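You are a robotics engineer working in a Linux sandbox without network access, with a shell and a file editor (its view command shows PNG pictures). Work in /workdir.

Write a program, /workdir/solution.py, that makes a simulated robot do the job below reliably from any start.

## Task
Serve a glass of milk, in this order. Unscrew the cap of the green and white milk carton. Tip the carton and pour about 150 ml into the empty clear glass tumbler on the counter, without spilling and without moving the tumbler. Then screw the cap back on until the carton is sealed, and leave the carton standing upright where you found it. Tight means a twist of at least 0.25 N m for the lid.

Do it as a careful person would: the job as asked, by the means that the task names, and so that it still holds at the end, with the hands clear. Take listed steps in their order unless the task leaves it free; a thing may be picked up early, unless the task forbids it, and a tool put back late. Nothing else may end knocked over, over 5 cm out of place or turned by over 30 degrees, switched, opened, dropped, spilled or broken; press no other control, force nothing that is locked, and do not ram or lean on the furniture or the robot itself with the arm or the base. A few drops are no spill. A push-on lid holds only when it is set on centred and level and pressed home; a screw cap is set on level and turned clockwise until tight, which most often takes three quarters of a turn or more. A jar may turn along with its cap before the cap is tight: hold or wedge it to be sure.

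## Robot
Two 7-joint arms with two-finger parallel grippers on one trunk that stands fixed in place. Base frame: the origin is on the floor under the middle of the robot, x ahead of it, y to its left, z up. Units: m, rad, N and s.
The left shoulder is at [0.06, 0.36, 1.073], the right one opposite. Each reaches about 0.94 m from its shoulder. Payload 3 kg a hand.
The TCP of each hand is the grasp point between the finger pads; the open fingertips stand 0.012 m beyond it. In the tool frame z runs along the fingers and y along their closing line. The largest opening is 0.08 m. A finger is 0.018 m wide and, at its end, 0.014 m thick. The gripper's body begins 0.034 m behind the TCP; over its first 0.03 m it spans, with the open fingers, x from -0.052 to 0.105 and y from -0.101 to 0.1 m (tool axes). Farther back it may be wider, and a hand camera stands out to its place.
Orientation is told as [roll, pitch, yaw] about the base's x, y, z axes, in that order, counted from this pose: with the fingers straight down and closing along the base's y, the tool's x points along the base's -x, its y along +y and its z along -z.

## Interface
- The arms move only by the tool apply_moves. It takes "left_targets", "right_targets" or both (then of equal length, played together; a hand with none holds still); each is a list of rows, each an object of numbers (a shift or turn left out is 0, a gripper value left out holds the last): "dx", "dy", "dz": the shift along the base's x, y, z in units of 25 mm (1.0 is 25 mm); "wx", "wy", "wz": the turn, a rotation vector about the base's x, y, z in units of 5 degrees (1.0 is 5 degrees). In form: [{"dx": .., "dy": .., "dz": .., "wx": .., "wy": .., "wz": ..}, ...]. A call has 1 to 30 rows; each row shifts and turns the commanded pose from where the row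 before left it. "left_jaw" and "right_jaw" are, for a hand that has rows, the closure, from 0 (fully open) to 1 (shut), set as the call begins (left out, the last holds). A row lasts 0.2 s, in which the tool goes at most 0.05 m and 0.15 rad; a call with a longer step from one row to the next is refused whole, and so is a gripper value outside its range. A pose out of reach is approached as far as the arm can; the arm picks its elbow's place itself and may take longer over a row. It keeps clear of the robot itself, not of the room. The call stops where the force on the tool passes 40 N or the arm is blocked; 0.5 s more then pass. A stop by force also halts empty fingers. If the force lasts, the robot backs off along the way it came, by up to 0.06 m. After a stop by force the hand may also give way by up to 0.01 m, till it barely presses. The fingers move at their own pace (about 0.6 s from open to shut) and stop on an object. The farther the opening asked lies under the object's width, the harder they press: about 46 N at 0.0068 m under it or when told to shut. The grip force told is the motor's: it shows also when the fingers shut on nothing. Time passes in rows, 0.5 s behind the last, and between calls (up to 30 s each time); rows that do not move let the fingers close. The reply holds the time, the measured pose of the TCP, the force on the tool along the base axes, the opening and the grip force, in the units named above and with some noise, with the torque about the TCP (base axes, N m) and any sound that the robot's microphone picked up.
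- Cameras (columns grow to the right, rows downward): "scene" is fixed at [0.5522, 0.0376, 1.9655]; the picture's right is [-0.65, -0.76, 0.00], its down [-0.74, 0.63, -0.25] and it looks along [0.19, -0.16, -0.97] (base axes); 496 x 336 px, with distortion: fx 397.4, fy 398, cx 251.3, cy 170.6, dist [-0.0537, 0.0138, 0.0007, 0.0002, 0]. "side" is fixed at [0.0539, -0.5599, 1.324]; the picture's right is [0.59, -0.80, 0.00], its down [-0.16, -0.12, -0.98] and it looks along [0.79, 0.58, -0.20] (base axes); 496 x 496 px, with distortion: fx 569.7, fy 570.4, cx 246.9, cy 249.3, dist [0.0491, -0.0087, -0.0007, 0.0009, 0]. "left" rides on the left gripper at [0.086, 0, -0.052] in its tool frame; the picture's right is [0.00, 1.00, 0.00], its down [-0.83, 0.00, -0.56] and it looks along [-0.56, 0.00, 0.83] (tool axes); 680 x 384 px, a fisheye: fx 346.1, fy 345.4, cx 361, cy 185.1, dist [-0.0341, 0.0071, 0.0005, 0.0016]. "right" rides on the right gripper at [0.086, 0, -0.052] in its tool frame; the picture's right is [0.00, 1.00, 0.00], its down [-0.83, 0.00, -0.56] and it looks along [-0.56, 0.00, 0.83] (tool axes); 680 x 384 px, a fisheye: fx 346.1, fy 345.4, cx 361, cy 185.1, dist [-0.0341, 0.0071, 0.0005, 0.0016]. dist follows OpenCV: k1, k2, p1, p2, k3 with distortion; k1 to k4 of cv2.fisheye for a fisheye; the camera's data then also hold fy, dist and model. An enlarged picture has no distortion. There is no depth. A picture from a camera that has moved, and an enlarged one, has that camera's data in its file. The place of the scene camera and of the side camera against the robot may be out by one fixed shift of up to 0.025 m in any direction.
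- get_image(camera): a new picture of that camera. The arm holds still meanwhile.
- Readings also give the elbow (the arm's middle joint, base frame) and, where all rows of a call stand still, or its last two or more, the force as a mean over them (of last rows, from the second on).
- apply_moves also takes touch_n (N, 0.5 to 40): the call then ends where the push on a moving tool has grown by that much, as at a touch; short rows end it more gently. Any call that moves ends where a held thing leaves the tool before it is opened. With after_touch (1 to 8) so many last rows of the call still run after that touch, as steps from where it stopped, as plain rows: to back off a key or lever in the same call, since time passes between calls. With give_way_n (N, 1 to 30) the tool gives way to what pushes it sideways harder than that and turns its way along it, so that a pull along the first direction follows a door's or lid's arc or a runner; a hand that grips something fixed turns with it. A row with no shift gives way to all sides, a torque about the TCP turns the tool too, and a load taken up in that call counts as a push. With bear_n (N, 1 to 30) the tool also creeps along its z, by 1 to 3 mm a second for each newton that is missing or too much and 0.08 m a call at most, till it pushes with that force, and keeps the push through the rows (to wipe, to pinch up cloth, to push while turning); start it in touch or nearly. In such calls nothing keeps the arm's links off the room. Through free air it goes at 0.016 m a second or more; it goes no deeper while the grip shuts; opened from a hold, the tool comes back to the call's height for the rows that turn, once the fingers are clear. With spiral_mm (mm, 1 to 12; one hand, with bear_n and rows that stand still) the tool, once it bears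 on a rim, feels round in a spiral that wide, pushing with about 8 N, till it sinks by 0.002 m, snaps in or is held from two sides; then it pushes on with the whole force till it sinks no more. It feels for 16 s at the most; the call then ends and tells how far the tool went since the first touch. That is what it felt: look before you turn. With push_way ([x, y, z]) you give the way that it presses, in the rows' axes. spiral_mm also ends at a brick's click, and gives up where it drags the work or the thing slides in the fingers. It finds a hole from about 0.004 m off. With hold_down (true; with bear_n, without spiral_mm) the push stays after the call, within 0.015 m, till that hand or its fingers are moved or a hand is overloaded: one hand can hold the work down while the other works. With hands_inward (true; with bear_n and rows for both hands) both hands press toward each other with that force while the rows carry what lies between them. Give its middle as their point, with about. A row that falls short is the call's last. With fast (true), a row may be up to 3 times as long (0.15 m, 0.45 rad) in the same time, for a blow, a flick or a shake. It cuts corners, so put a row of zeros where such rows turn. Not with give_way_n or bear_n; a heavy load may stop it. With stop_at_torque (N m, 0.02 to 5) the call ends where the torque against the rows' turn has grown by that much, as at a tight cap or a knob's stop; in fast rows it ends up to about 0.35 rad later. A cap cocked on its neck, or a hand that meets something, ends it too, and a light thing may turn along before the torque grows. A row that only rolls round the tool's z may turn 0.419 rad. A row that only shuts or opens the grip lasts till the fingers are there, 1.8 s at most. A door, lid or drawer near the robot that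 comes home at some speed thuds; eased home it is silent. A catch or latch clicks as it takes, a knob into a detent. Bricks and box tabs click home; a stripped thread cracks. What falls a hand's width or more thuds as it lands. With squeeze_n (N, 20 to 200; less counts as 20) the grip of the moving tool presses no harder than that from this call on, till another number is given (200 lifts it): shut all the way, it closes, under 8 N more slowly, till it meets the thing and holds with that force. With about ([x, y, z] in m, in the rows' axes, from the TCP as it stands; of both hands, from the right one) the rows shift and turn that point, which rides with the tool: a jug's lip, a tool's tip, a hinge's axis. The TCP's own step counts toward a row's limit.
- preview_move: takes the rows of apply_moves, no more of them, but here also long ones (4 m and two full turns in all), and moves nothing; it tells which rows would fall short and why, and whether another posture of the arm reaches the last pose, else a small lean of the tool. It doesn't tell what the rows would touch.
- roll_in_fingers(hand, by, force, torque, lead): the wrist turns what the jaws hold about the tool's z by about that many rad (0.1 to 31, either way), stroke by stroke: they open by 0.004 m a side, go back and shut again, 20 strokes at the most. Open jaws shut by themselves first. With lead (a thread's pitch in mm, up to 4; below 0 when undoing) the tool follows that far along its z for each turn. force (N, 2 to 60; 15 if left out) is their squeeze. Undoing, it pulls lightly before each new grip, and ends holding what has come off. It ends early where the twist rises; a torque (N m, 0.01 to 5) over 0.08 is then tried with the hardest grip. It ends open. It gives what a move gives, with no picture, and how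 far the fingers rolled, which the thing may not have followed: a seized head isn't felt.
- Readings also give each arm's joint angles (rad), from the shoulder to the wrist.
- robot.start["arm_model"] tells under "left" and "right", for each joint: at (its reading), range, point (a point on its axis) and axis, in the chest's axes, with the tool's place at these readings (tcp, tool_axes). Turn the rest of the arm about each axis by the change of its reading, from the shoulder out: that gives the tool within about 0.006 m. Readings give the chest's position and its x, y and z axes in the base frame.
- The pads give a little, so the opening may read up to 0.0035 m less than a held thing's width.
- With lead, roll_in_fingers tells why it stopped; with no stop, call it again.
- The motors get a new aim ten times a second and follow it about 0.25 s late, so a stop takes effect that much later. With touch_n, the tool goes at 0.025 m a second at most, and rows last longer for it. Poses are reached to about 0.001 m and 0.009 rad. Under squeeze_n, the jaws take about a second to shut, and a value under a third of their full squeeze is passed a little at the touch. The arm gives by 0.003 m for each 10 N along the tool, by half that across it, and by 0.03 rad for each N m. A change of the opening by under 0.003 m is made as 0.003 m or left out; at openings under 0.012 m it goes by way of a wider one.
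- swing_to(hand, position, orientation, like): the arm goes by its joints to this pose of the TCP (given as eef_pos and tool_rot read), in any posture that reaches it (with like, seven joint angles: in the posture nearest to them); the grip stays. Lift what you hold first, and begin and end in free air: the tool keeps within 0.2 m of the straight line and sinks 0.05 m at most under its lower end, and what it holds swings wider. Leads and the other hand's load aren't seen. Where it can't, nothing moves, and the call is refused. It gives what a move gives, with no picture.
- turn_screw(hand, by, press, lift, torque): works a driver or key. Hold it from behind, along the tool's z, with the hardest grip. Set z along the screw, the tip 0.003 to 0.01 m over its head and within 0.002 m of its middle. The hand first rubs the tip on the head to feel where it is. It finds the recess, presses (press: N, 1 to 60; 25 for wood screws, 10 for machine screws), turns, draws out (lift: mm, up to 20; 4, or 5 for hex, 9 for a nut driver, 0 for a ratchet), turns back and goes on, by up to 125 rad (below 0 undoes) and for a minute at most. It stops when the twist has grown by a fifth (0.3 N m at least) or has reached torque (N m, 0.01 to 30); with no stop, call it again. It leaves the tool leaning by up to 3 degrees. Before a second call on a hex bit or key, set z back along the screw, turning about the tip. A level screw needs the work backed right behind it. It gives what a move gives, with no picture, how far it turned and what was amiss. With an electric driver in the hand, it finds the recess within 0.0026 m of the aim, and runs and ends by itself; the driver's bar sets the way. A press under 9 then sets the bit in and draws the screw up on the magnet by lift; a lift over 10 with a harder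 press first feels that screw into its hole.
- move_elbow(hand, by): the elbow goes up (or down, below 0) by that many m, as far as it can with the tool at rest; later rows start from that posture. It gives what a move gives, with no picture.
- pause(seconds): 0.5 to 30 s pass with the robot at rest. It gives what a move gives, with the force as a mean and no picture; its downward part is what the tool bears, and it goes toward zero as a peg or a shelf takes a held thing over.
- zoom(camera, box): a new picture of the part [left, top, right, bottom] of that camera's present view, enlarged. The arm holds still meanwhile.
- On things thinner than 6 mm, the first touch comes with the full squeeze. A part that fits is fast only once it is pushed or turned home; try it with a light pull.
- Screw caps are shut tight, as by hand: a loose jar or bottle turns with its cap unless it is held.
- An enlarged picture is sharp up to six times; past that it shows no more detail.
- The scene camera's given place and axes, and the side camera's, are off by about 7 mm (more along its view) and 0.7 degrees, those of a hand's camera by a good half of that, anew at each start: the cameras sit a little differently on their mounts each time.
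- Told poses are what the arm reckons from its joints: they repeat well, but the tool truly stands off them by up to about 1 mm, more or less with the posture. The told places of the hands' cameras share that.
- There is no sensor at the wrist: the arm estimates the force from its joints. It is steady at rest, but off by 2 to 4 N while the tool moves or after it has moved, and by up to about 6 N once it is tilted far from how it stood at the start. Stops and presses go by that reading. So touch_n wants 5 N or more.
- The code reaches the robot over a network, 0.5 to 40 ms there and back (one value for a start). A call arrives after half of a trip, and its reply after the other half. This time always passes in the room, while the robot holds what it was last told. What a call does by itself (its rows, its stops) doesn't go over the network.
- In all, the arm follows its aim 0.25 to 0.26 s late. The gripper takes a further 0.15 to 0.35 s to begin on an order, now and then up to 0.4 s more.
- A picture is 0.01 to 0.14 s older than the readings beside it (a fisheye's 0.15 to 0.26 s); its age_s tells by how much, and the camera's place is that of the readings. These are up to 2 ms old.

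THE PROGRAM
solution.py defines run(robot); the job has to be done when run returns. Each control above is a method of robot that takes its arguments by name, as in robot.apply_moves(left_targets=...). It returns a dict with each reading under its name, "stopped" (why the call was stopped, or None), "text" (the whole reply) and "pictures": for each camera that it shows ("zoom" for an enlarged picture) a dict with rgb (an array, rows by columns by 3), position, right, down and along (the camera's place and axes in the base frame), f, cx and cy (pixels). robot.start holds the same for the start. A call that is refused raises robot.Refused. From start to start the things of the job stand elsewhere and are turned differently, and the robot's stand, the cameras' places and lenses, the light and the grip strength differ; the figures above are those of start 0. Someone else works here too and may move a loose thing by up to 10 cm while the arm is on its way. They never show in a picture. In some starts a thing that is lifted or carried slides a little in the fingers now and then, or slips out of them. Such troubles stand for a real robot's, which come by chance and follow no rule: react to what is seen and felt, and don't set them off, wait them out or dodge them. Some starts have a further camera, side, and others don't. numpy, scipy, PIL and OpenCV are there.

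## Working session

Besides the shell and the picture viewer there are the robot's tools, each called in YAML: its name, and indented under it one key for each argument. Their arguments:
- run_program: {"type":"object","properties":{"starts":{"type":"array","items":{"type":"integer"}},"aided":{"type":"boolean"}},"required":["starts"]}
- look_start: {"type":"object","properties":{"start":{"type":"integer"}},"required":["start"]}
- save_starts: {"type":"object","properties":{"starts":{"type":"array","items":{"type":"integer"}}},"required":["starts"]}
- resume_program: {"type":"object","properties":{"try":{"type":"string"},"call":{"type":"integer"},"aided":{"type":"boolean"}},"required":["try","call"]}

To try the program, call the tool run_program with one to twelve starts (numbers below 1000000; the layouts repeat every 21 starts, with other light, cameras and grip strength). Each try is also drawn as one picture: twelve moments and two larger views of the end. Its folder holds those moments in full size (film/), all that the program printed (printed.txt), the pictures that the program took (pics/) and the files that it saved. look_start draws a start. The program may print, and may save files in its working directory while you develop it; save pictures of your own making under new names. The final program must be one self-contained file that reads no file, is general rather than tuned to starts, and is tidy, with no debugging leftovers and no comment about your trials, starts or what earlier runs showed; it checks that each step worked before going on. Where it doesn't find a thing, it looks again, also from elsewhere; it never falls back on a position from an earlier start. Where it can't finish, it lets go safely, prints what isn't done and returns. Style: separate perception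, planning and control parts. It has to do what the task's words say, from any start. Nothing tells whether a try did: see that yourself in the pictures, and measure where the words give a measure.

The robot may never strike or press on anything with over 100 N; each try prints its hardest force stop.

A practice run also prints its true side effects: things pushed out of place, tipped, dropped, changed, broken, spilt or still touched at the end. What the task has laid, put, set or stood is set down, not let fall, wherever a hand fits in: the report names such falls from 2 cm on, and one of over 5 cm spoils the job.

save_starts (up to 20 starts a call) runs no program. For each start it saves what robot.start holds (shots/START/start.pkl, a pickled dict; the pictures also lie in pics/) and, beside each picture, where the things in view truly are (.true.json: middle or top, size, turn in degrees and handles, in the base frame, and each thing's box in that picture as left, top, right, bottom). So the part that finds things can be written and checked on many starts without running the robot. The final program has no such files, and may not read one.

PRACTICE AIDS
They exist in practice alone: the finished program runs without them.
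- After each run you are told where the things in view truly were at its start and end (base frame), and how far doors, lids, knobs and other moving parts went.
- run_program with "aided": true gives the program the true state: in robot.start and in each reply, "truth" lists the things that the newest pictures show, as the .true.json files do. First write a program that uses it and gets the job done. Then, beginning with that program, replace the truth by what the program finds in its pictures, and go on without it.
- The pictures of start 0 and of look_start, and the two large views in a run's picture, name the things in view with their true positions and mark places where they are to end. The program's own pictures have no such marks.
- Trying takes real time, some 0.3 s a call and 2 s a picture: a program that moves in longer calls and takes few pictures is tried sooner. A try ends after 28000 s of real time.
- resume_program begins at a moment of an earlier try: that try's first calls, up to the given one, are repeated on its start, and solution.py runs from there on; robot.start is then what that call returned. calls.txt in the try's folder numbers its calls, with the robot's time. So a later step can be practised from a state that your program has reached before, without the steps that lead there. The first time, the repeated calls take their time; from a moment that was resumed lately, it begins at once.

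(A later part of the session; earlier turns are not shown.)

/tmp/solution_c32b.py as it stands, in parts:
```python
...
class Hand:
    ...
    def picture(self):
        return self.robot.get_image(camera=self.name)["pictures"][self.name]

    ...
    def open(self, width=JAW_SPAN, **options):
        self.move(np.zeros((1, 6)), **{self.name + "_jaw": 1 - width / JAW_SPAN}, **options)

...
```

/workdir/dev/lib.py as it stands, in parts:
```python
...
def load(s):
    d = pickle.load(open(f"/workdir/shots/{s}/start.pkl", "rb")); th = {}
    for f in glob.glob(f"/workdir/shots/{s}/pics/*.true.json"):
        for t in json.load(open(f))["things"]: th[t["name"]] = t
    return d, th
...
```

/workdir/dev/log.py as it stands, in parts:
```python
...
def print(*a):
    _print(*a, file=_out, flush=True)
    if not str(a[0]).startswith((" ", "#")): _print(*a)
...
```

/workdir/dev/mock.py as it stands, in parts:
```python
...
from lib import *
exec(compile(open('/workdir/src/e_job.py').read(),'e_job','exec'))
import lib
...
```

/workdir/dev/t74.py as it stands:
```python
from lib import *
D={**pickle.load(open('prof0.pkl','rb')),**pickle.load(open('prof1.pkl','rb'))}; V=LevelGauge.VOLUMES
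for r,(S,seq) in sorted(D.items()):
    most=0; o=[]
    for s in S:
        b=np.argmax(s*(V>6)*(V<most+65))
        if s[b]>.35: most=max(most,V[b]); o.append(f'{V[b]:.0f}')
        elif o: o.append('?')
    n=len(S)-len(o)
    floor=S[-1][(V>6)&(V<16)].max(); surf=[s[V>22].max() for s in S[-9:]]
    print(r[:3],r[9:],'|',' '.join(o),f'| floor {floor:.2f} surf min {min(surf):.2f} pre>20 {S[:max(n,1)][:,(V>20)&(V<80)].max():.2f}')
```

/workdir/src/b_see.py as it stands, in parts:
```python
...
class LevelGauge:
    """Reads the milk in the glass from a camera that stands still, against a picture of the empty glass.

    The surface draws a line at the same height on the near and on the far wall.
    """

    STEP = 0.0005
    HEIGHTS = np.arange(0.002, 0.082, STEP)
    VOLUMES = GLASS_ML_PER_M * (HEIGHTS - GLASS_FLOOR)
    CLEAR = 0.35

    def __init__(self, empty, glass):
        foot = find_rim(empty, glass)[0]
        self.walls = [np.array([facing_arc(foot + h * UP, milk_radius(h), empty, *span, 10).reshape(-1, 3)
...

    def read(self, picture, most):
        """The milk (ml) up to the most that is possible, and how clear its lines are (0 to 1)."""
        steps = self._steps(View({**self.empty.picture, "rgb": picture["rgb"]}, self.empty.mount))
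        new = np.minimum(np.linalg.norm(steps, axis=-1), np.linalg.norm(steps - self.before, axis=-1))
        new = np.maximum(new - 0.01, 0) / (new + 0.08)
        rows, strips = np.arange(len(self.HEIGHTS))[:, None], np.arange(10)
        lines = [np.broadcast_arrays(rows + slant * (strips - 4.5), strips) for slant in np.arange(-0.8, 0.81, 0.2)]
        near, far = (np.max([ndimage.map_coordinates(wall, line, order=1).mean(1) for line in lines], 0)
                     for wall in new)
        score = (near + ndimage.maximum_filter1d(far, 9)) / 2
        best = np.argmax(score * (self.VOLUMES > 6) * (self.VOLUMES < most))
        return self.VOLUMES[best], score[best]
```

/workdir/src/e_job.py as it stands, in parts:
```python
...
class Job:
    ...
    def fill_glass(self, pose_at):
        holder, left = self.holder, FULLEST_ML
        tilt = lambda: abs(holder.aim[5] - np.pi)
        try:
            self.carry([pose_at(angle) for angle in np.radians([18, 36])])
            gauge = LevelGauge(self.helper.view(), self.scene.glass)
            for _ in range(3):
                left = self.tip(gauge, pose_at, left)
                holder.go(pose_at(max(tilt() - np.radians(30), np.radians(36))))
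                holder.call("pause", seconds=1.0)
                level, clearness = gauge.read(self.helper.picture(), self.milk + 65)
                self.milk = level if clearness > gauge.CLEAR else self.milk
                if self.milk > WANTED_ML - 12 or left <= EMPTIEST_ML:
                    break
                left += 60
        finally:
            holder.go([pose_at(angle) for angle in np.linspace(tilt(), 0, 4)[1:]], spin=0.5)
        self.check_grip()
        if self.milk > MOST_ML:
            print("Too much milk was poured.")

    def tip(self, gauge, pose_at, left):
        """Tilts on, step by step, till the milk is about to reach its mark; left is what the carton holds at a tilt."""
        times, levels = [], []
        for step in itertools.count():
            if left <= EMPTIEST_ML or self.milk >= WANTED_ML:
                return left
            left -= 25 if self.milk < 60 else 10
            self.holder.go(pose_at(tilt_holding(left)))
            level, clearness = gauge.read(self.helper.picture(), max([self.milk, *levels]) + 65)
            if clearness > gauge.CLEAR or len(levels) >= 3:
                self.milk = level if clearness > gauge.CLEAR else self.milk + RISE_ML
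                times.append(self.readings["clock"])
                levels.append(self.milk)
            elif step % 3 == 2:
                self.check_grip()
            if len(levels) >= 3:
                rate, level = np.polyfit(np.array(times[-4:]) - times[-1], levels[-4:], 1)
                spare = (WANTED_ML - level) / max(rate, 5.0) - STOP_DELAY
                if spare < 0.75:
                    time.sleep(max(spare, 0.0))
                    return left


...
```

```bash
cd /workdir/dev; python t74.py 2>&1 | cut -c1-200
```

```text
031 42 | 7 9 20 32 48 62 78 91 107 115 130 137 154 | floor 0.20 surf min 0.51 pre>20 0.24
031 51 | 12 7 7 7 7 7 7 7 7 7 7 7 7 7 7 7 7 7 7 7 28 34 44 60 75 91 105 119 131 142 156 | floor 0.39 surf min 0.54 pre>20 0.34
031 53 | 7 12 18 25 35 51 69 91 99 121 128 135 151 | floor 0.13 surf min 0.60 pre>20 0.20
031 55 | 9 7 27 37 51 62 73 83 99 105 117 126 133 144 158 | floor 0.32 surf min 0.57 pre>20 0.19
031 56 | 7 23 30 34 50 67 82 91 107 117 128 138 153 | floor 0.18 surf min 0.69 pre>20 0.32
031 57 | 7 20 25 34 48 75 89 101 108 119 133 149 151 | floor 0.29 surf min 0.69 pre>20 0.28
031 58 | 14 9 20 28 39 51 67 80 98 107 117 131 140 147 | floor 0.20 surf min 0.63 pre>20 0.10
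031 59 | 7 20 21 39 46 59 67 87 92 107 112 128 133 146 149 | floor 0.27 surf min 0.66 pre>20 0.12
031 60 | 7 7 23 39 46 64 80 89 107 114 121 131 146 149 | floor 0.35 surf min 0.68 pre>20 0.34
031 61 | 7 7 21 34 44 60 71 87 98 105 110 121 128 138 147 153 | floor 0.29 surf min 0.50 pre>20 0.14
031 62 | 7 7 23 32 43 55 71 85 103 117 122 138 144 158 | floor 0.22 surf min 0.44 pre>20 0.17
034 64 | 7 7 21 27 41 73 78 91 103 119 128 138 154 | floor 0.24 surf min 0.39 pre>20 0.30
034 65 | 14 18 30 44 60 66 82 105 107 126 133 142 147 | floor 0.23 surf min 0.57 pre>20 0.36
034 66 | 7 7 21 34 51 60 75 94 108 114 126 133 149 151 | floor 0.42 surf min 0.61 pre>20 0.24
034 67 | 7 7 7 23 37 51 71 85 94 110 124 130 144 153 | floor 0.37 surf min 0.51 pre>20 0.19
034 68 | 7 7 23 35 46 55 75 91 99 112 121 130 140 149 156 | floor 0.17 surf min 0.48 pre>20 0.10
034 69 | 18 7 7 14 27 37 50 73 91 96 115 122 138 151 | floor 0.24 surf min 0.60 pre>20 0.22
034 70 | 7 7 14 27 34 46 66 75 92 101 108 126 138 144 156 | floor 0.22 surf min 0.51 pre>20 0.19
034 71 | 7 7 7 30 43 50 69 83 98 107 124 131 144 151 | floor 0.30 surf min 0.60 pre>20 0.17
034 72 | 7 7 9 23 32 43 62 75 91 105 114 133 137 154 | floor 0.25 surf min 0.62 pre>20 0.31
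034 73 | 7 7 7 23 32 50 64 73 92 99 119 124 140 151 | floor 0.27 surf min 0.47 pre>20 0.15
034 75 | 12 7 16 32 43 62 76 91 107 121 135 146 | floor 0.16 surf min 0.64 pre>20 0.29
034 77 | 7 11 28 34 48 60 75 85 96 112 122 128 137 147 154 | floor 0.33 surf min 0.69 pre>20 0.14
036 10018 | 7 9 27 39 51 62 78 89 98 114 121 128 140 146 156 | floor 0.29 surf min 0.47 pre>20 0.26
036 1009 | 7 7 7 23 35 53 66 78 94 108 119 131 142 156 | floor 0.26 surf min 0.39 pre>20 0.14
036 11019 | 32 12 7 23 32 44 62 71 87 103 114 124 133 144 156 | floor 0.25 surf min 0.64 pre>20 0.09
036 12020 | 7 7 23 32 51 64 82 89 105 115 128 140 146 151 | floor 0.30 surf min 0.62 pre>20 0.31
036 2010 | 53 12 20 18 34 48 60 78 89 101 112 122 135 146 151 | floor 0.21 surf min 0.68 pre>20 0.19
036 3011 | 7 25 34 50 60 78 89 99 114 122 128 137 149 153 | floor 0.24 surf min 0.66 pre>20 0.24
036 4012 | 7 11 21 32 44 59 71 85 103 112 128 137 156 | floor 0.30 surf min 0.42 pre>20 0.28
036 5013 | 7 7 21 34 39 55 80 92 108 117 131 140 160 | floor 0.13 surf min 0.62 pre>20 0.29
036 6014 | 7 18 30 44 53 64 80 91 99 112 121 130 138 149 153 | floor 0.24 surf min 0.52 pre>20 0.25
036 7015 | 7 12 28 37 51 64 80 89 99 114 124 130 138 147 158 | floor 0.27 surf min 0.45 pre>20 0.27
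036 8016 | 16 16 28 39 51 67 78 92 105 115 130 137 149 154 | floor 0.22 surf min 0.61 pre>20 0.21
036 9017 | 57 7 20 28 41 53 66 85 96 108 117 128 138 151 156 | floor 0.34 surf min 0.64 pre>20 0.18
037 200 | 7 7 32 41 57 71 87 99 110 124 138 144 | floor 0.47 surf min 0.60 pre>20 0.30
037 201 | 7 14 30 37 53 60 75 89 99 107 119 128 137 149 151 | floor 0.18 surf min 0.72 pre>20 0.30
037 202 | 7 12 21 28 41 50 66 83 92 105 115 124 135 146 154 | floor 0.15 surf min 0.66 pre>20 0.11
037 203 | 9 7 7 23 34 50 66 82 96 107 121 131 142 153 | floor 0.19 surf min 0.70 pre>20 0.13
037 204 | 7 7 21 32 44 51 73 91 107 119 128 142 151 | floor 0.24 surf min 0.59 pre>20 0.30
037 205 | 16 7 12 25 41 53 62 82 101 112 124 137 142 154 | floor 0.12 surf min 0.60 pre>20 0.08
037 206 | 18 9 7 32 43 59 73 82 103 112 126 135 147 153 | floor 0.28 surf min 0.61 pre>20 0.14
037 207 | 64 7 16 23 35 43 59 76 92 107 119 130 142 149 | floor 0.28 surf min 0.68 pre>20 0.25
037 208 | 7 16 25 34 48 62 76 89 98 107 115 130 137 144 151 | floor 0.21 surf min 0.54 pre>20 0.23
037 209 | 7 7 12 25 39 51 67 82 98 108 122 137 149 158 | floor 0.24 surf min 0.50 pre>20 0.18
037 210 | 7 7 20 28 43 53 67 78 91 107 114 130 138 149 | floor 0.23 surf min 0.48 pre>20 0.13
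037 212 | 53 7 21 28 41 53 66 91 96 110 130 133 147 | floor 0.35 surf min 0.62 pre>20 0.26
039 213 | 9 14 18 28 39 55 71 89 98 112 128 137 149 | floor 0.30 surf min 0.67 pre>20 0.14
039 214 | 7 7 7 25 34 46 59 71 89 103 114 126 135 151 | floor 0.19 surf min 0.45 pre>20 0.20
039 215 | 9 7 20 30 39 53 66 83 105 110 126 135 147 154 | floor 0.27 surf min 0.45 pre>20 0.20
039 216 | 7 7 20 28 37 60 69 87 96 108 115 133 144 151 | floor 0.29 surf min 0.61 pre>20 0.07
039 217 | 7 7 20 30 39 53 69 83 98 110 119 130 144 153 | floor 0.31 surf min 0.45 pre>20 0.13
039 218 | 7 7 30 41 53 73 85 96 114 121 131 144 156 | floor 0.28 surf min 0.60 pre>20 0.18
039 219 | 7 9 9 27 39 51 67 80 92 101 115 122 135 146 153 | floor 0.32 surf min 0.54 pre>20 0.12
039 220 | 7 7 16 28 41 57 69 89 103 121 131 142 154 | floor 0.16 surf min 0.39 pre>20 0.25
039 221 | 7 21 25 35 51 67 78 94 105 114 128 142 149 | floor 0.26 surf min 0.65 pre>20 0.28
039 222 | 53 7 21 28 46 53 76 89 99 112 124 138 151 | floor 0.14 surf min 0.61 pre>20 0.08
039 223 | 7 23 30 41 48 53 76 92 107 121 133 144 156 | floor 0.25 surf min 0.58 pre>20 0.11
039 224 | 9 7 27 30 43 60 76 89 105 122 126 144 149 | floor 0.41 surf min 0.60 pre>20 0.26
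042 225 | 14 7 18 25 35 67 71 85 94 110 115 130 133 146 151 | floor 0.15 surf min 0.66 pre>20 0.16
042 226 | 7 9 16 28 34 51 76 89 103 114 126 138 151 | floor 0.26 surf min 0.61 pre>20 0.10
042 227 | 7 12 23 37 48 64 78 92 105 115 126 140 151 | floor 0.24 surf min 0.69 pre>20 0.30
042 228 | 55 7 11 21 32 43 59 75 94 103 117 131 142 146 | floor 0.19 surf min 0.67 pre>20 0.06
042 229 | 7 7 14 25 46 55 76 92 101 121 135 149 | floor 0.28 surf min 0.54 pre>20 0.34
042 230 | 7 18 30 41 57 69 89 99 114 126 140 154 | floor 0.30 surf min 0.42 pre>20 0.33
042 231 | 7 9 20 28 37 51 66 83 96 107 122 130 142 151 | floor 0.21 surf min 0.52 pre>20 0.15
042 232 | 7 9 20 27 46 60 69 89 101 110 122 133 142 154 | floor 0.18 surf min 0.44 pre>20 0.25
042 233 | 12 7 14 21 32 50 78 94 103 117 124 137 140 156 | floor 0.18 surf min 0.68 pre>20 0.29
042 234 | 18 7 12 21 37 46 59 75 98 105 124 133 149 | floor 0.22 surf min 0.59 pre>20 0.08
042 236 | 7 9 23 28 43 55 69 87 101 112 124 135 146 156 | floor 0.24 surf min 0.47 pre>20 0.23
045 235 | 7 7 16 35 44 57 73 85 98 110 122 131 142 153 | floor 0.22 surf min 0.56 pre>20 0.15
045 237 | 20 20 28 35 51 67 78 94 105 119 126 138 151 | floor 0.31 surf min 0.70 pre>20 0.36
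045 238 | 9 7 7 23 34 46 64 80 96 108 122 131 142 154 | floor 0.17 surf min 0.44 pre>20 0.16
045 239 | 7 7 23 35 51 69 83 92 103 122 130 135 151 156 | floor 0.29 surf min 0.52 pre>20 0.20
045 240 | 7 11 27 34 59 71 83 96 110 124 128 144 154 | floor 0.37 surf min 0.64 pre>20 0.32
045 241 | 7 7 23 35 51 69 87 101 110 121 137 146 154 | floor 0.25 surf min 0.47 pre>20 0.25
045 242 | 9 7 14 25 39 55 66 87 96 115 121 140 147 | floor 0.28 surf min 0.61 pre>20 0.23
045 243 | 7 7 7 35 50 62 76 89 103 112 126 133 151 149 | floor 0.31 surf min 0.64 pre>20 0.28
045 244 | 16 11 18 30 44 51 67 87 107 119 128 140 156 | floor 0.21 surf min 0.63 pre>20 0.14
045 245 | 7 7 21 30 43 60 75 91 107 119 124 144 153 | floor 0.22 surf min 0.69 pre>20 0.08
045 246 | 57 7 20 32 37 53 67 82 98 112 126 135 149 | floor 0.33 surf min 0.67 pre>20 0.06
045 247 | 11 11 28 32 53 78 87 94 105 114 124 135 142 153 | floor 0.30 surf min 0.69 pre>20 0.29
046 248 | 11 7 23 27 35 50 64 75 94 103 115 126 138 149 | floor 0.35 surf min 0.70 pre>20 0.22
046 249 | 21 16 14 21 30 44 62 78 94 107 119 126 142 149 | floor 0.21 surf min 0.64 pre>20 0.20
046 251 | 7 23 34 44 55 71 85 98 108 115 126 140 151 | floor 0.30 surf min 0.52 pre>20 0.35
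046 252 | 7 7 14 27 41 55 71 83 99 115 122 137 149 153 | floor 0.22 surf min 0.51 pre>20 0.13
046 253 | 7 7 18 30 41 59 71 85 99 114 121 137 146 156 | floor 0.21 surf min 0.45 pre>20 0.22
046 254 | 7 11 23 32 44 64 76 91 103 112 122 135 138 154 | floor 0.16 surf min 0.59 pre>20 0.34
046 255 | 12 7 16 30 39 53 67 78 101 105 121 128 140 153 | floor 0.18 surf min 0.66 pre>20 0.13
046 256 | 28 7 20 28 41 55 67 85 99 107 119 133 142 153 | floor 0.18 surf min 0.52 pre>20 0.13
046 257 | 7 7 18 28 43 62 69 85 99 110 124 133 140 154 | floor 0.22 surf min 0.45 pre>20 0.18
046 258 | 18 14 27 43 55 62 80 91 105 117 126 137 153 158 | floor 0.23 surf min 0.70 pre>20 0.29
046 259 | 7 7 23 30 43 55 75 89 101 114 128 138 154 | floor 0.32 surf min 0.45 pre>20 0.26
051 260 | 7 16 25 35 48 67 80 98 105 121 128 144 149 | floor 0.32 surf min 0.63 pre>20 0.28
051 261 | 7 7 20 32 44 60 76 89 99 110 126 133 142 160 | floor 0.38 surf min 0.54 pre>20 0.28
051 262 | 7 7 25 39 53 62 82 92 105 7 7 142 156 167 | floor 0.42 surf min 0.44 pre>20 0.23
051 263 | 7 16 23 37 57 66 80 98 107 124 130 144 154 | floor 0.22 surf min 0.59 pre>20 0.18
051 264 | 16 16 25 37 51 62 83 91 103 112 124 137 146 151 | floor 0.19 surf min 0.66 pre>20 0.28
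051 265 | 7 20 25 37 39 60 82 92 107 115 124 137 147 158 | floor 0.24 surf min 0.57 pre>20 0.23
051 266 | 7 9 20 30 46 62 76 92 99 110 128 135 146 153 | floor 0.17 surf min 0.67 pre>20 0.24
051 267 | 46 7 18 23 32 46 60 66 87 98 110 122 130 140 151 | floor 0.15 surf min 0.67 pre>20 0.18
051 268 | 7 11 20 34 44 62 80 89 105 119 133 146 | floor 0.19 surf min 0.63 pre>20 0.26
051 269 | 14 21 34 44 59 67 83 96 110 117 128 140 151 | floor 0.26 surf min 0.72 pre>20 0.31
051 270 | 7 12 23 39 46 59 73 83 96 105 121 131 142 147 | floor 0.16 surf min 0.61 pre>20 0.35
051 271 | 7 18 27 39 57 75 87 105 112 128 140 151 | floor 0.28 surf min 0.48 pre>20 0.32
```

```bash
cd /workdir; rm -rf src_bak_4; cp -r src src_bak_4; python - <<'E'
p='src/b_see.py'; s=open(p).read()
s=s.replace('''    The surface draws a line at the same height on the near and on the far wall.
    """
''','''    The surface draws a line at the same height on the near and on the far wall.  So does the floor of
    the glass, which is left out once the milk stands well above it.
    """
''')
s=s.replace('''    def read(self, picture, most):
        """The milk (ml) up to the most that is possible, and how clear its lines are (0 to 1)."""
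''','''    def read(self, picture, earlier):
        """The milk (ml) that can follow on the earlier levels, and how clear its lines are (0 to 1)."""
''')
s=s.replace('''        best = np.argmax(score * (self.VOLUMES > 6) * (self.VOLUMES < most))
''','''        least, most = 20 if np.median(earlier[-3:]) > 45 else 6, max(earlier) + 65
        best = np.argmax(score * (self.VOLUMES > least) * (self.VOLUMES < most))
''')
open(p,'w').write(s)
p='src/e_job.py'; s=open(p).read()
s=s.replace("gauge.read(self.helper.picture(), self.milk + 65)","gauge.read(self.helper.picture(), [self.milk])")
s=s.replace("        times, levels = [], []\n","        before, times, levels = self.milk, [], []\n")
s=s.replace("gauge.read(self.helper.picture(), max([self.milk, *levels]) + 65)","gauge.read(self.helper.picture(), [before, *levels])")
open(p,'w').write(s)
E
diff -r src src_bak_4
cat > dev/t76.py <<'E'
from lib import *
D={**pickle.load(open('prof0.pkl','rb')),**pickle.load(open('prof1.pkl','rb'))}; V=LevelGauge.VOLUMES
M=[]
for r,(S,seq) in sorted(D.items()):
    L=[]; old=[]; 
    for s in S:
        e=[0,*L]; least=20 if np.median(e[-3:])>45 else 6; most=max(e)+65
        p=s*(V>least)*(V<most); b=np.argmax(p); o=np.argmax(s*(V>6)*(V<most))
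        if s[b]>.35 or len(L)>=3:
            L.append(round(V[b]) if s[b]>.35 else L[-1]+12); old.append(round(V[o]))
            if V[b]>70 and len(L)>3: M.append((s[b]-(p*(V<V[b]-18)).max(),s[b]-(p*(V>V[b]+18)).max(),r,V[b]))
    if L!=old: print(r,L,old)
print([(round(m[0],2),m[2],round(m[3])) for m in sorted(M)[:6]]); print([(round(m[1],2),m[2],round(m[3])) for m in sorted(M,key=lambda m:m[1])[:6]])
E
cd dev; python t76.py; cd ..; cat dev/build.sh; cat dev/lib.py | head -20
```

```text
diff -r src/b_see.py src_bak_4/b_see.py
429,430c429
<     The surface draws a line at the same height on the near and on the far wall.  So does the floor of
<     the glass, which is left out once the milk stands well above it.
---
>     The surface draws a line at the same height on the near and on the far wall.
450,451c449,450
<     def read(self, picture, earlier):
<         """The milk (ml) that can follow on the earlier levels, and how clear its lines are (0 to 1)."""
---
>     def read(self, picture, most):
>         """The milk (ml) up to the most that is possible, and how clear its lines are (0 to 1)."""
460,461c459
<         least, most = 20 if np.median(earlier[-3:]) > 45 else 6, max(earlier) + 65
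<         best = np.argmax(score * (self.VOLUMES > least) * (self.VOLUMES < most))
---
>         best = np.argmax(score * (self.VOLUMES > 6) * (self.VOLUMES < most))
diff -r src/e_job.py src_bak_4/e_job.py
445c445
<                 level, clearness = gauge.read(self.helper.picture(), [self.milk])
---
>                 level, clearness = gauge.read(self.helper.picture(), self.milk + 65)
458c458
<         before, times, levels = self.milk, [], []
---
>         times, levels = [], []
464c464
<             level, clearness = gauge.read(self.helper.picture(), [before, *levels])
---
>             level, clearness = gauge.read(self.helper.picture(), max([self.milk, *levels]) + 65)
051_start262 [7, 7, 25, 39, 53, 62, 82, 92, 105, 117, 128, 142, 156, 167] [7, 7, 25, 39, 53, 62, 82, 92, 105, 7, 7, 142, 156, 167]
[(np.float32(0.13), '034_start64', 73), (np.float32(0.15), '036_start4012', 128), (np.float32(0.18), '046_start259', 75), (np.float32(0.19), '051_start261', 76), (np.float32(0.2), '034_start73', 140), (np.float32(0.21), '031_start62', 138)]
[(np.float32(0.1), '034_start65', 107), (np.float32(0.11), '034_start65', 82), (np.float32(0.11), '046_start259', 138), (np.float32(0.13), '039_start217', 144), (np.float32(0.16), '034_start73', 140), (np.float32(0.17), '036_start10018', 140)]
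#!/bin/bash
cd /workdir; python - "$@" <<'P'
import glob,sys
parts=[open(f).read().strip('\n') for f in sorted(glob.glob('src/*.py'))]
s='\n\n\n'.join(parts)+'\n'
for f in sys.argv[1:]: s+=open(f).read()
open('solution.py','w').write(s)
P
python -m pyflakes solution.py 2>/dev/null || python -c "import ast;ast.parse(open('solution.py').read())"; wc solution.py
import glob,pickle,json,time,sys,os
for f in sorted(glob.glob('/workdir/src/[a-d]_*.py')): exec(compile(open(f).read(),f,'exec'))
from mont import mont
np.set_printoptions(precision=3,suppress=True,linewidth=200)
def load(s):
    d = pickle.load(open(f"/workdir/shots/{s}/start.pkl", "rb")); th = {}
    for f in glob.glob(f"/workdir/shots/{s}/pics/*.true.json"):
        for t in json.load(open(f))["things"]: th[t["name"]] = t
    return d, th
EDGE={0:.75,1:.70,2:.70,3:.75,4:.65,5:.70,6:.75,7:.70,8:.65,9:.70,10:.70,11:.70,12:.70,13:.65,14:.75,15:.65,16:.65,17:.65,18:.70,19:.70,20:.70}
def true_scene(s):
    d,th=load(s); c=th['milk carton']; g=th['tumbler']
    return d,Scene(EDGE[s%21],np.array([*c['centre'][:2],.9]),np.radians(c['yaw']),np.array([*g['centre'][:2],.9]),level_grid((.6,-.5),(1,.5),.9,.04).reshape(-1,3))
def rec(name):
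    R=pickle.load(open(f'/workdir/runs/{name}/rec.pkl','rb'))
    for r in R:
        for p in r['pics'].values(): p['rgb']=cv2.imdecode(p['rgb'],1)
    return R
def pics(R,tag): return [(r,next(iter(r['pics'].values()))) for r in R if r['name'] in('get_image','zoom') and r['tag'].startswith(tag)]
def bgr(p): return np.ascontiguousarray(np.clip(p['rgb'] if isinstance(p,dict) else p,0,255).astype(np.uint8)[...,::-1])
```

```bash
cd /workdir; python - <<'E'
p='src/b_see.py'; s=open(p).read()
s=s.replace('''        least, most = 20 if np.median(earlier[-3:]) > 45 else 6, max(earlier) + 65
        best = np.argmax(score * (self.VOLUMES > least) * (self.VOLUMES < most))
''','''        least = 20 if np.median(earlier[-3:]) > 45 else 6
        best = np.argmax(score * (self.VOLUMES > least) * (self.VOLUMES < max(earlier) + 65))
''')
open(p,'w').write(s)
E
dev/build.sh; cp solution.py /tmp/solution_c33a.py; cd dev; time OMP_NUM_THREADS=1 timeout 500 python mock.py ev 3 2>&1 | cut -c1-220
```

```text
 1676  9952 83526 solution.py
   event move in open_carton/hold_carton/move_carton/take_carton/reach_carton
The glass holds about 143 ml.
3 [('move', 'reach', 1)] t=353 calls 160 milk 143 thread 288 held None off [-0.    0.05] -0.00 left []
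      {'free': (0.411, 'right', 'open_carton'), 'gap': (0.008, 'left', 'pour/visit_glass/fill_glass/tip'), 'apart': (0.028, 'right', 'open_carton')}
   event slip in open_carton/hold_carton/move_carton/carry/check_grip
An attempt to unscrew the cap was broken off: what the left hand held has slipped.
The glass holds about 143 ml.
3 [('slip', 'hold_carton', 0)] t=371 calls 175 milk 143 thread 288 held None off [-0. -0.] -0.00 left []
      {'free': (0.411, 'right', 'open_carton'), 'gap': (0.008, 'left', 'pour/visit_glass/fill_glass/tip'), 'apart': (0.028, 'right', 'open_carton')}
   event slip in open_carton/sight_neck/check_grip
An attempt to unscrew the cap was broken off: what the left hand held has slipped.
The glass holds about 143 ml.
3 [('slip', 'sight', 1)] t=402 calls 183 milk 143 thread 288 held None off [-0. -0.] -0.00 left []
      {'free': (0.411, 'right', 'open_carton'), 'gap': (0.008, 'left', 'pour/visit_glass/fill_glass/tip'), 'apart': (0.028, 'right', 'open_carton')}
   event slip in pour/visit_glass/carry/check_grip
An attempt to pour the milk was broken off: what the left hand held has slipped.
The glass holds about 143 ml.
3 [('slip', 'visit', 1)] t=396 calls 183 milk 143 thread 288 held None off [-0. -0.] -0.00 left []
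      {'free': (0.411, 'right', 'open_carton'), 'gap': (0.008, 'left', 'pour/visit_glass/fill_glass/tip'), 'apart': (0.028, 'right', 'open_carton')}
   event slip in pour/visit_glass/fill_glass/tip/check_grip
An attempt to pour the milk was broken off: what the left hand held has slipped.
The glass holds about 143 ml.
3 [('slip', 'tip', 0)] t=408 calls 191 milk 143 thread 288 held None off [-0. -0.] -0.00 left []
      {'free': (0.411, 'right', 'open_carton'), 'gap': (0.008, 'left', 'pour/visit_glass/fill_glass/tip'), 'apart': (0.028, 'right', 'open_carton')}
   event slip in close_carton/sight_neck/check_grip
An attempt to screw the cap on was broken off: what the left hand held has slipped.
The glass holds about 143 ml.
3 [('slip', 'close_carton/sight', 0)] t=423 calls 199 milk 143 thread 288 held None off [-0. -0.] -0.00 left []
      {'free': (0.411, 'right', 'open_carton'), 'gap': (0.008, 'left', 'pour/visit_glass/fill_glass/tip'), 'apart': (0.028, 'right', 'open_carton')}
   event slip in put_back/carry/check_grip
An attempt to put the carton back was broken off: what the left hand held has slipped.
The glass holds about 143 ml.
3 [('slip', 'put_back', 1)] t=348 calls 164 milk 143 thread 288 held None off [-0. -0.] -0.00 left []
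      {'free': (0.411, 'right', 'open_carton'), 'gap': (0.008, 'left', 'pour/visit_glass/fill_glass/tip'), 'apart': (0.028, 'right', 'open_carton')}
   event slide in open_carton/sight_neck/check_grip
   event slide in pour/visit_glass/carry/check_grip
The glass holds about 144 ml.
3 [('slide', 'sight', 1), ('slide', 'visit', 1)] t=302 calls 145 milk 144 thread 288 held None off [-0.009 -0.011] -0.00 left []
      {'free': (0.411, 'right', 'open_carton'), 'gap': (0.005, 'left', 'pour/visit_glass/fill_glass/tip'), 'apart': (0.018, 'right', 'open_carton')}
   event drop in open_carton/park_cap
An attempt to unscrew the cap was broken off: what the right hand held has slipped.
The glass holds about 143 ml.
3 [('drop', 'park', 2)] t=285 calls 140 milk 143 thread 288 held None off [-0. -0.] -0.00 left []
      {'free': (0.411, 'right', 'open_carton'), 'gap': (0.008, 'left', 'pour/visit_glass/fill_glass/tip'), 'apart': (0.028, 'right', 'open_carton')}
   event drop in close_carton/fetch_cap
An attempt to screw the cap on was broken off: what the right hand held has slipped.
The glass holds about 143 ml.
3 [('drop', 'fetch', 4)] t=322 calls 160 milk 143 thread 288 held None off [-0. -0.] -0.00 left []
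      {'free': (0.411, 'right', 'open_carton'), 'gap': (0.008, 'left', 'pour/visit_glass/fill_glass/tip'), 'apart': (0.028, 'right', 'open_carton')}
   event capmove in close_carton/fetch_cap
The glass holds about 143 ml.
3 [('capmove', 'fetch', 0)] t=305 calls 148 milk 143 thread 288 held None off [-0. -0.] -0.00 left []
      {'free': (0.411, 'right', 'open_carton'), 'gap': (0.008, 'left', 'pour/visit_glass/fill_glass/tip'), 'apart': (0.028, 'right', 'open_carton')}
   event miss in close_carton/start_thread
   event miss in close_carton/start_thread
The glass holds about 143 ml.
3 [('miss', 'start', 0), ('miss', 'start', 0)] t=299 calls 147 milk 143 thread 288 held None off [-0. -0.] -0.00 left []
      {'free': (0.411, 'right', 'open_carton'), 'gap': (0.008, 'left', 'pour/visit_glass/fill_glass/tip'), 'apart': (0.028, 'right', 'open_carton')}
   event glass in pour
An attempt to pour the milk was broken off: the glass is not seen in its place.
The glass holds about 143 ml.
3 [('glass', 'pour', 0)] t=391 calls 180 milk 143 thread 288 held None off [-0. -0.] 0.00 left []
      {'free': (0.316, 'left', 'pour/visit_glass/fill_glass'), 'gap': (0.008, 'left', 'pour/visit_glass/fill_glass/tip'), 'apart': (0.028, 'right', 'open_carton')}
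   event rim in pour/visit_glass
The glass holds about 143 ml.
3 [('rim', 'visit', 1)] t=315 calls 150 milk 143 thread 288 held None off [-0. -0.] -0.00 left []
      {'free': (0.411, 'right', 'open_carton'), 'gap': (0.008, 'left', 'pour/visit_glass/fill_glass/tip'), 'apart': (0.028, 'right', 'open_carton')}
real	1m59.143s
user	1m55.505s
sys	0m3.602s
```

```bash
cd /workdir; cat src/e_job.py | sed -n 1,400p
```

```text
# ----------------------------------------------------------------------------- control: the job

ATTEMPTS = 6                # at each step of the job
CAP_OPENING = 0.045
CAP_HOLD = 0.006            # from the neck's top up to the TCP that holds the shut cap
TIGHT = SEALED_TORQUE + 0.19
FULLEST_ML, EMPTIEST_ML = 930.0, 20.0       # in the carton
LEAST_ML, MOST_ML = WANTED_ML - 25, WANTED_ML + 25      # in the glass
STOP_DELAY = 0.15           # from the last picture of a pour till the milk stops rising
RISE_ML = 15.0              # what runs into the glass between two pictures of a pour


class Job:
    """The steps of the job.  Each starts from what is done so far, so it can be taken up again after a trouble."""

    def __init__(self, robot):
        self.robot, self.readings = robot, dict(robot.start)
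        self.planner = Planner(robot.start)
        self.hands = {name: Hand(robot, name, self.readings, self.planner.rest[name]) for name in HANDS}
        self.scene = self.overview = self.plan = self.holder = self.helper = None
        self.holders = HANDS    # the hands that may hold the carton; the cap is left on the other one's side
        self.home = None        # foot and yaw of the carton where it was first taken
        self.stands = False     # whether the carton was last seen to stand where the scene has it
        self.grip = None        # follows the carton in the fingers while it is held
        self.is_open = False    # whether the cap is off
        self.sealed = True      # whether it is on and tight
        self.cap_place = None   # where it lies, if that is known
        self.milk = 0.0

    def serve(self):
        if self.persist(self.open_carton, "unscrew the cap"):
            self.persist(self.pour, "pour the milk")
        else:
            print("Not done: pour the milk.")
        self.persist(self.close_carton, "screw the cap on")
        self.persist(self.put_back, "put the carton back")
        print(f"The glass holds about {self.milk:.0f} ml.")

    def persist(self, step, words):
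        """Tries a step a few times, and tells whether it was done."""
        for _ in range(ATTEMPTS):
            try:
                step()
                return True
            except (Trouble, self.robot.Refused) as trouble:
                print(f"An attempt to {words} was broken off: {trouble}.")
                if isinstance(trouble, Missing):
                    break
                with contextlib.suppress(Trouble, self.robot.Refused):
                    self.recover(trouble)
        print(f"Not done: {words}.")
        return False

    def recover(self, trouble):
        """Frees the helper and, unless only the cap has slipped, stands the carton back where it was taken.

        A carton that has slipped may rest on the counter, so it is first lifted anew.
        """
        if self.plan is None:
            return
        if self.is_open and self.helper.holds(2 * CAP_RADIUS):
            self.park_cap()
        self.withdraw_helper()
        slipped = trouble.hand if isinstance(trouble, Slipped) else None
        if slipped == self.helper.name:
            return
        if self.grip and not self.holder.is_empty():
            if slipped:
                self.holder.slide = self.holder.slide - [CARRY_LIFT + 0.002, 0, 0, 0]
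                self.holder.go(self.holder.aim)
            self.holder.go(self.way_back(), speed=0.08)
            self.set_down(self.plan.reach, askew=True)
        else:
            self.release()
            self.holder.rise(self.plan.reach[0, 2])
            self.holder.swing_to_rest()

    # Looking round.

    def overhead(self):
        return View(self.robot.get_image(camera="scene")["pictures"]["scene"])

    def survey(self):
        """Finds the counter, the carton and the glass through both hand cameras.

        A faint find counts only once a look from elsewhere has given the same place.
        """
        faint = []
        repeated = lambda place: any(np.linalg.norm(place - other) < 0.005 for other in faint)
        for aside in np.array([(0, 0, 0), (-0.03, 0.04, 0.01), (0.02, -0.03, 0.03)]):
            for hand in self.hands.values():
                hand.rest()
            self.overview, pictures = self.overhead(), []
            for hand in self.hands.values():
                for pose in survey_poses(hand.name):
                    hand.go(shifted(pose, aside * [1, SIDE[hand.name], 1]))
                    pictures.append((hand.name, hand.picture()))
                hand.rest()
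            calibration = calibrate(pictures)
            if calibration is None:
                continue
            mounts, views, spots = calibration
            (x, y, yaw), quality = find_carton(views)
            carton, earlier = np.array([x, y, COUNTER_Z]), self.scene.carton_yaw if self.scene else 0.0
            yaw = earlier + wrapped(yaw - earlier, np.pi / 2)
            glass, margin = ((self.scene.glass, np.inf) if self.milk
                             else find_glass(views, carton_corners(carton, yaw)))
            if quality > (0.25 if repeated(carton) else 0.38) and (margin > 1.2 or repeated(glass)):
                for hand in self.hands.values():
                    hand.mount = mounts[hand.name]
                self.scene, self.stands = Scene(find_edge(views, spots), carton, yaw, glass, spots), True
                return
            faint += [carton, glass]
        raise Missing("the carton or the glass is not found")

    # The carton in the holder's fingers.

    def hold_carton(self):
        """Takes the carton, unless it is held, and brings it to where the helper reaches its cap."""
        for _ in range(3):
            if not self.grip:
                self.move_carton(lambda: self.planner.plan(self.scene, self.holders))
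        if not self.grip:
            raise Trouble("no good place for the carton is found")

    def move_carton(self, planned):
        """Looks, takes the carton as then planned and carries it; stands it down again if the plan says so."""
        doubted = None
        for _ in range(4):
            self.survey()
            plan = planned()
            if plan is None:
                raise Trouble("no way to hold the carton is found")
            self.plan, self.holder, self.helper = plan, self.hands[plan.holder], self.hands[OTHER[plan.holder]]
            if self.take_carton(confirmed=doubted is not None and np.linalg.norm(self.scene.carton - doubted) < 0.003):
                self.carry(split_at_edge(plan.carry, self.scene))
                if plan.leave is not None:
                    self.set_down(plan.leave)
                return
            doubted = self.scene.carton
            if self.holder.aim[2] < plan.reach[0, 2]:
                self.holder.go(plan.reach[1::-1], speed=0.1)
            self.holder.swing_to_rest()
        raise Trouble("the carton could not be taken")

    def take_carton(self, confirmed):
        self.holder.open()
        try:
            self.holder.swing(self.plan.reach[0], self.plan.ready_posture)
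        except self.robot.Refused:
            self.planner.refused.append(self.plan.ready_posture)
            raise
        if self.reach_carton(confirmed):
            self.holder.shut(CARTON_SQUEEZE)
            if self.holder.holds(CARTON_SIDE):
                self.home, self.stands = self.home or (self.scene.carton, self.scene.carton_yaw), False
                self.grip = GripWatch(self.holder.view(), self.plan.reach[2], self.plan.neck)
                return True
            self.holder.open()
        return False

    def reach_carton(self, confirmed):
        """Brings the open fingers round the carton, as long as it is seen to stay in its place."""
        ready, stand_off, grasp = self.plan.reach
        for pose, speed in ((stand_off, 0.15), ((stand_off + grasp) / 2, 0.1), (grasp, 0.05)):
            if not confirmed and not carton_unmoved(self.overview, self.overhead(), self.scene.carton):
                return False
            self.holder.go(pose, speed=speed)
            if not confirmed and pose is stand_off:
                if not carton_seen_at(self.holder.view(), self.scene.carton, grasp[3]):
                    return False
        return True

    def check_grip(self):
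        """Measures how the carton sits in the fingers and makes up for a slide; tells whether there was one."""
        picture = self.holder.picture()
        likeness = self.grip.update(picture)
        up, forward, angle, _ = self.grip.slide
        askew = np.hypot(up, forward) > 0.012 or abs(angle) > np.radians(10)
        if likeness < 0.45 or askew or not self.holder.holds(CARTON_SIDE):
            raise Slipped(self.holder.name)
        ends = self.plan.neck - [[0, 0, 0], [NECK_HEIGHT, 0, 0]]
        moved = np.linalg.norm(slid(ends, self.grip.slide) - slid(ends, self.holder.slide), axis=1).max() > 0.002
        if moved:
            self.grip.learn(picture)
            self.holder.slide = self.grip.slide
            self.holder.go(self.holder.aim, speed=0.05, spin=0.3)
        return moved

    def carry(self, waypoints):
        for pose in np.atleast_2d(waypoints):
            self.holder.go(pose, speed=0.08, spin=0.4)
            self.check_grip()

    def way_back(self):
        return self.planner.way_back(self.plan, self.scene, self.holder.aim, self.holder.read("joint angles"))

    def release(self):
        self.holder.open()
        self.grip, self.holder.slide = None, np.zeros(4)

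    def set_down(self, poses, askew=False):
        """Lowers the carton from just over the last of the reach poses, lets go and backs away along them.

        A carton that sat askew is squeezed straight once more.  It may still lean on a finger and be dragged
        along, so its place counts as unknown till the next survey.
        """
        ready, stand_off, grasp = poses
        self.holder.lower(grasp, 0.03 if askew else 0.008)
        self.release()
        if askew:
            self.holder.shut(CARTON_SQUEEZE)
            self.holder.open()
        self.scene.carton = in_base(grasp, self.plan.neck)[0] - NECK_HEIGHT * UP
        self.scene.carton_yaw += grasp[3] - self.plan.reach[2, 3]
        view = self.holder.view_from(stand_off, speed=0.08)
        self.stands = not askew and carton_seen_at(view, self.scene.carton, grasp[3])
        self.holder.go(ready)
        self.holder.swing_to_rest()

    def put_back(self):
        if self.grip:
            self.carry(self.way_back())
            self.set_down(self.plan.reach)
        for _ in range(3):
            if self.home and not self.stands:
                self.survey()
            if not self.home or (np.linalg.norm(self.scene.carton - self.home[0]) < 0.015
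                                 and abs(self.scene.carton_yaw - self.home[1]) < np.radians(12)):
                return
            self.move_carton(lambda: self.planner.homing(self.scene, *self.home))
        raise Trouble("the carton is not seen in its place")

    # The cap.

    def cap_yaws(self):
        """The two opposite yaws of the helper between which it works on the cap, the lower first."""
        return sorted(self.plan.cap_yaw + SIDE[self.helper.name] * np.radians([60, -120]))

    def sight_neck(self):
        """The top of the neck, as the mean of two opposite views, in which the camera's errors cancel."""
        self.check_grip()
        guess = in_base(self.holder.aim, self.plan.neck)[0]
        for height in (HOVER, HOVER, HOVER - 0.01, HOVER + 0.015):
            sights = [find_spout([self.helper.view_from(down_pose(guess + height * UP, yaw))], guess, not self.is_open)
                      for yaw in self.cap_yaws()]
            (first, second), qualities = zip(*sights)
            if not self.check_grip() and np.mean(qualities) > 0.25 and np.linalg.norm(first - second) < 0.010:
                return np.append((first + second)[:2] / 2, guess[2])
        raise Trouble("the neck of the carton is not seen")

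    def withdraw_helper(self):
        self.helper.open(CAP_OPENING)
        self.helper.rise(min(self.helper.aim[2] + 0.12, COUNTER_Z + CAP_TOP + 0.11))
        self.helper.rest()

    def open_carton(self):
        if self.is_open:
            return
        self.hold_carton()
        helper, yaw = self.helper, self.plan.cap_yaw
        helper.open(CAP_OPENING)
        helper.go(down_pose(in_base(self.holder.aim, self.plan.neck)[0] + 2 * HOVER * UP, yaw))
        neck = self.sight_neck()
        helper.go(down_pose(neck + HOVER * UP, yaw))
        helper.go(down_pose(neck + CAP_HOLD * UP, yaw), speed=0.04)
        self.sealed = False
        for _ in range(2):
            last_joint = helper.read("joint angles")[6]
            stopped = helper.call("roll_in_fingers", hand=helper.name, by=-9.0, force=40, lead=-THREAD_PITCH_MM)
            helper.adopt_pose(last_joint)
            if stopped and "come off" in stopped:
                break
        else:
            raise Trouble("the cap does not come off")
        self.is_open, self.holders = True, [self.holder.name]
        helper.go(down_pose(neck + HOVER * UP, helper.aim[3]), speed=0.04)
        self.park_cap()
        self.withdraw_helper()

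    def cap_route(self, places):
        route, cost = self.planner.cap_route(self.plan, self.scene, places, self.holder.read("joint angles"))
        if cost >= BLOCKED:
            raise Trouble("the place of the cap is out of reach")
        return route

    def park_cap(self):
        """Sets the held cap on the counter, and leaves the open fingers just over it."""
        route = self.cap_route(parking_places(self.scene, self.helper.name))[:-1]
        self.cap_place = None
        self.helper.rise(route[0, 2])
        self.helper.go(route)
        self.helper.lower(shifted(route[-1], -CARRY_LIFT * UP))
        self.helper.open(CAP_OPENING)
        self.helper.go(route[-1], speed=0.05)
        self.cap_place = find_cap(self.helper.view(), np.append(route[-1, :2], COUNTER_Z), 0.02)

    def search_cap(self):
        """Looks over the helper's side of the counter for a cap whose place is not known."""
        side = SIDE[self.helper.name]
        middle = np.array([self.scene.edge + 0.1, 0.35 * side, COUNTER_Z])
        for forward, outward in ((0.06, 0.0), (0.12, -0.1), (0.12, 0.08)):
            view = self.helper.view_from(shifted(rest_pose(self.helper.name), [forward, outward * side, 0]))
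            place = find_cap(view, middle, 0.28)
            if place is not None and place[0] > self.scene.edge:
                self.helper.rest()
                return place
        raise Trouble("the cap is not found")

    def fetch_cap(self):
        """Takes the cap from the counter; the fingers first close in from the side, to centre it."""
        helper = self.helper
        for _ in range(4):
            expected = self.search_cap() if self.cap_place is None else self.cap_place
            self.cap_place = None
            route = self.cap_route([expected])
            helper.go(route[:-1])
            self.cap_place = find_cap(helper.view(), expected, 0.11)
            if self.cap_place is not None and np.linalg.norm(self.cap_place - expected) < 0.02:
                across, along = (down_pose(self.cap_place + CAP_GRIP * UP, pose[3]) for pose in route[-2:])
                helper.open(CAP_OPENING)
                helper.go(across, speed=0.04)
                helper.open(2 * CAP_RADIUS + 0.002)
                helper.open(CAP_OPENING)
                helper.go(along, speed=0.04)
                helper.shut()
                if helper.holds(2 * CAP_RADIUS):
                    self.cap_place = None
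                    helper.go(route[-1], speed=0.05)
                    helper.go(route[-2::-1])
                    return
            self.withdraw_helper()
        raise Trouble("the cap could not be taken")

    def start_thread(self, neck):
        """Sets the cap on the neck and turns it under a light push; a pull then tells whether the thread holds.

        A cap that has stayed on the rim is set on again, a little to the side.
        """
        helper, yaw = self.helper, self.cap_yaws()[1]
        for place in np.vstack([neck, circle(neck, 0.0014, 6), circle(neck, 0.0025, 12)[1::2]]):
            helper.go(down_pose(place + (CAP_GRIP + 0.003) * UP, yaw), speed=0.04)
            last_joint = helper.read("joint angles")[6]
            helper.move(np.zeros((5, 6)), bear_n=6)
            helper.move([[0, 0, 0, 0, 0, -0.14]] * 10, bear_n=6, stop_at_torque=0.35)
            helper.nudge(0.004)
            holds = helper.nudge(0.008) < 0.0058
            if holds:
                helper.nudge(-0.0095)
            helper.adopt_pose(last_joint)
            if not helper.holds(2 * CAP_RADIUS):
                raise Slipped(helper.name)
            if holds:
                return True
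        return False

    def tighten(self):
        """Turns the cap home in strokes and lets go of it; returns how far it went (rad).

        Both hands feel the twist, in opposite ways, and their mean is steadier than either.
        """
        helper, (low, high) = self.helper, self.cap_yaws()
        moment = lambda: (helper.read("moment")[2] - self.holder.read("moment")[2]) / 2
        turned = high - helper.aim[3]
        for _ in range(5):
            slack, twist, yaw, last_joint = [moment()], 0.0, helper.aim[3], helper.read("joint angles")[6]
            while yaw > low and twist < TIGHT:
                step = np.radians(8 if twist < 0.15 else 4)
                helper.move([[0, 0, -step / (2 * np.pi) * THREAD_PITCH_MM / 1000, 0, 0, -step]])
                yaw, turned, twist = yaw - step, turned + step, moment() - np.median(slack)
                if twist < 0.15:
                    slack.append(moment())
            loaded = moment()
            helper.open(CAP_OPENING)
            helper.adopt_pose(last_joint)
            if twist >= TIGHT and loaded - moment() > SEALED_TORQUE + 0.05:
                return turned
            helper.go(down_pose(helper.aim[:3], high))
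            helper.shut()
            if not helper.holds(2 * CAP_RADIUS):
                break
        raise Trouble("the cap does not get tight")

    def close_carton(self):
        """Screws the cap on.  One that gets tight too early sits cocked, and is taken off and set on anew."""
        for _ in range(3):
            if self.sealed:
                return
            self.open_carton()
            self.hold_carton()
            self.fetch_cap()
            if self.start_thread(self.sight_neck()):
                self.is_open = False
                self.sealed = self.tighten() > np.radians(150)
            else:
                self.park_cap()
            self.withdraw_helper()
        if not self.sealed:
```

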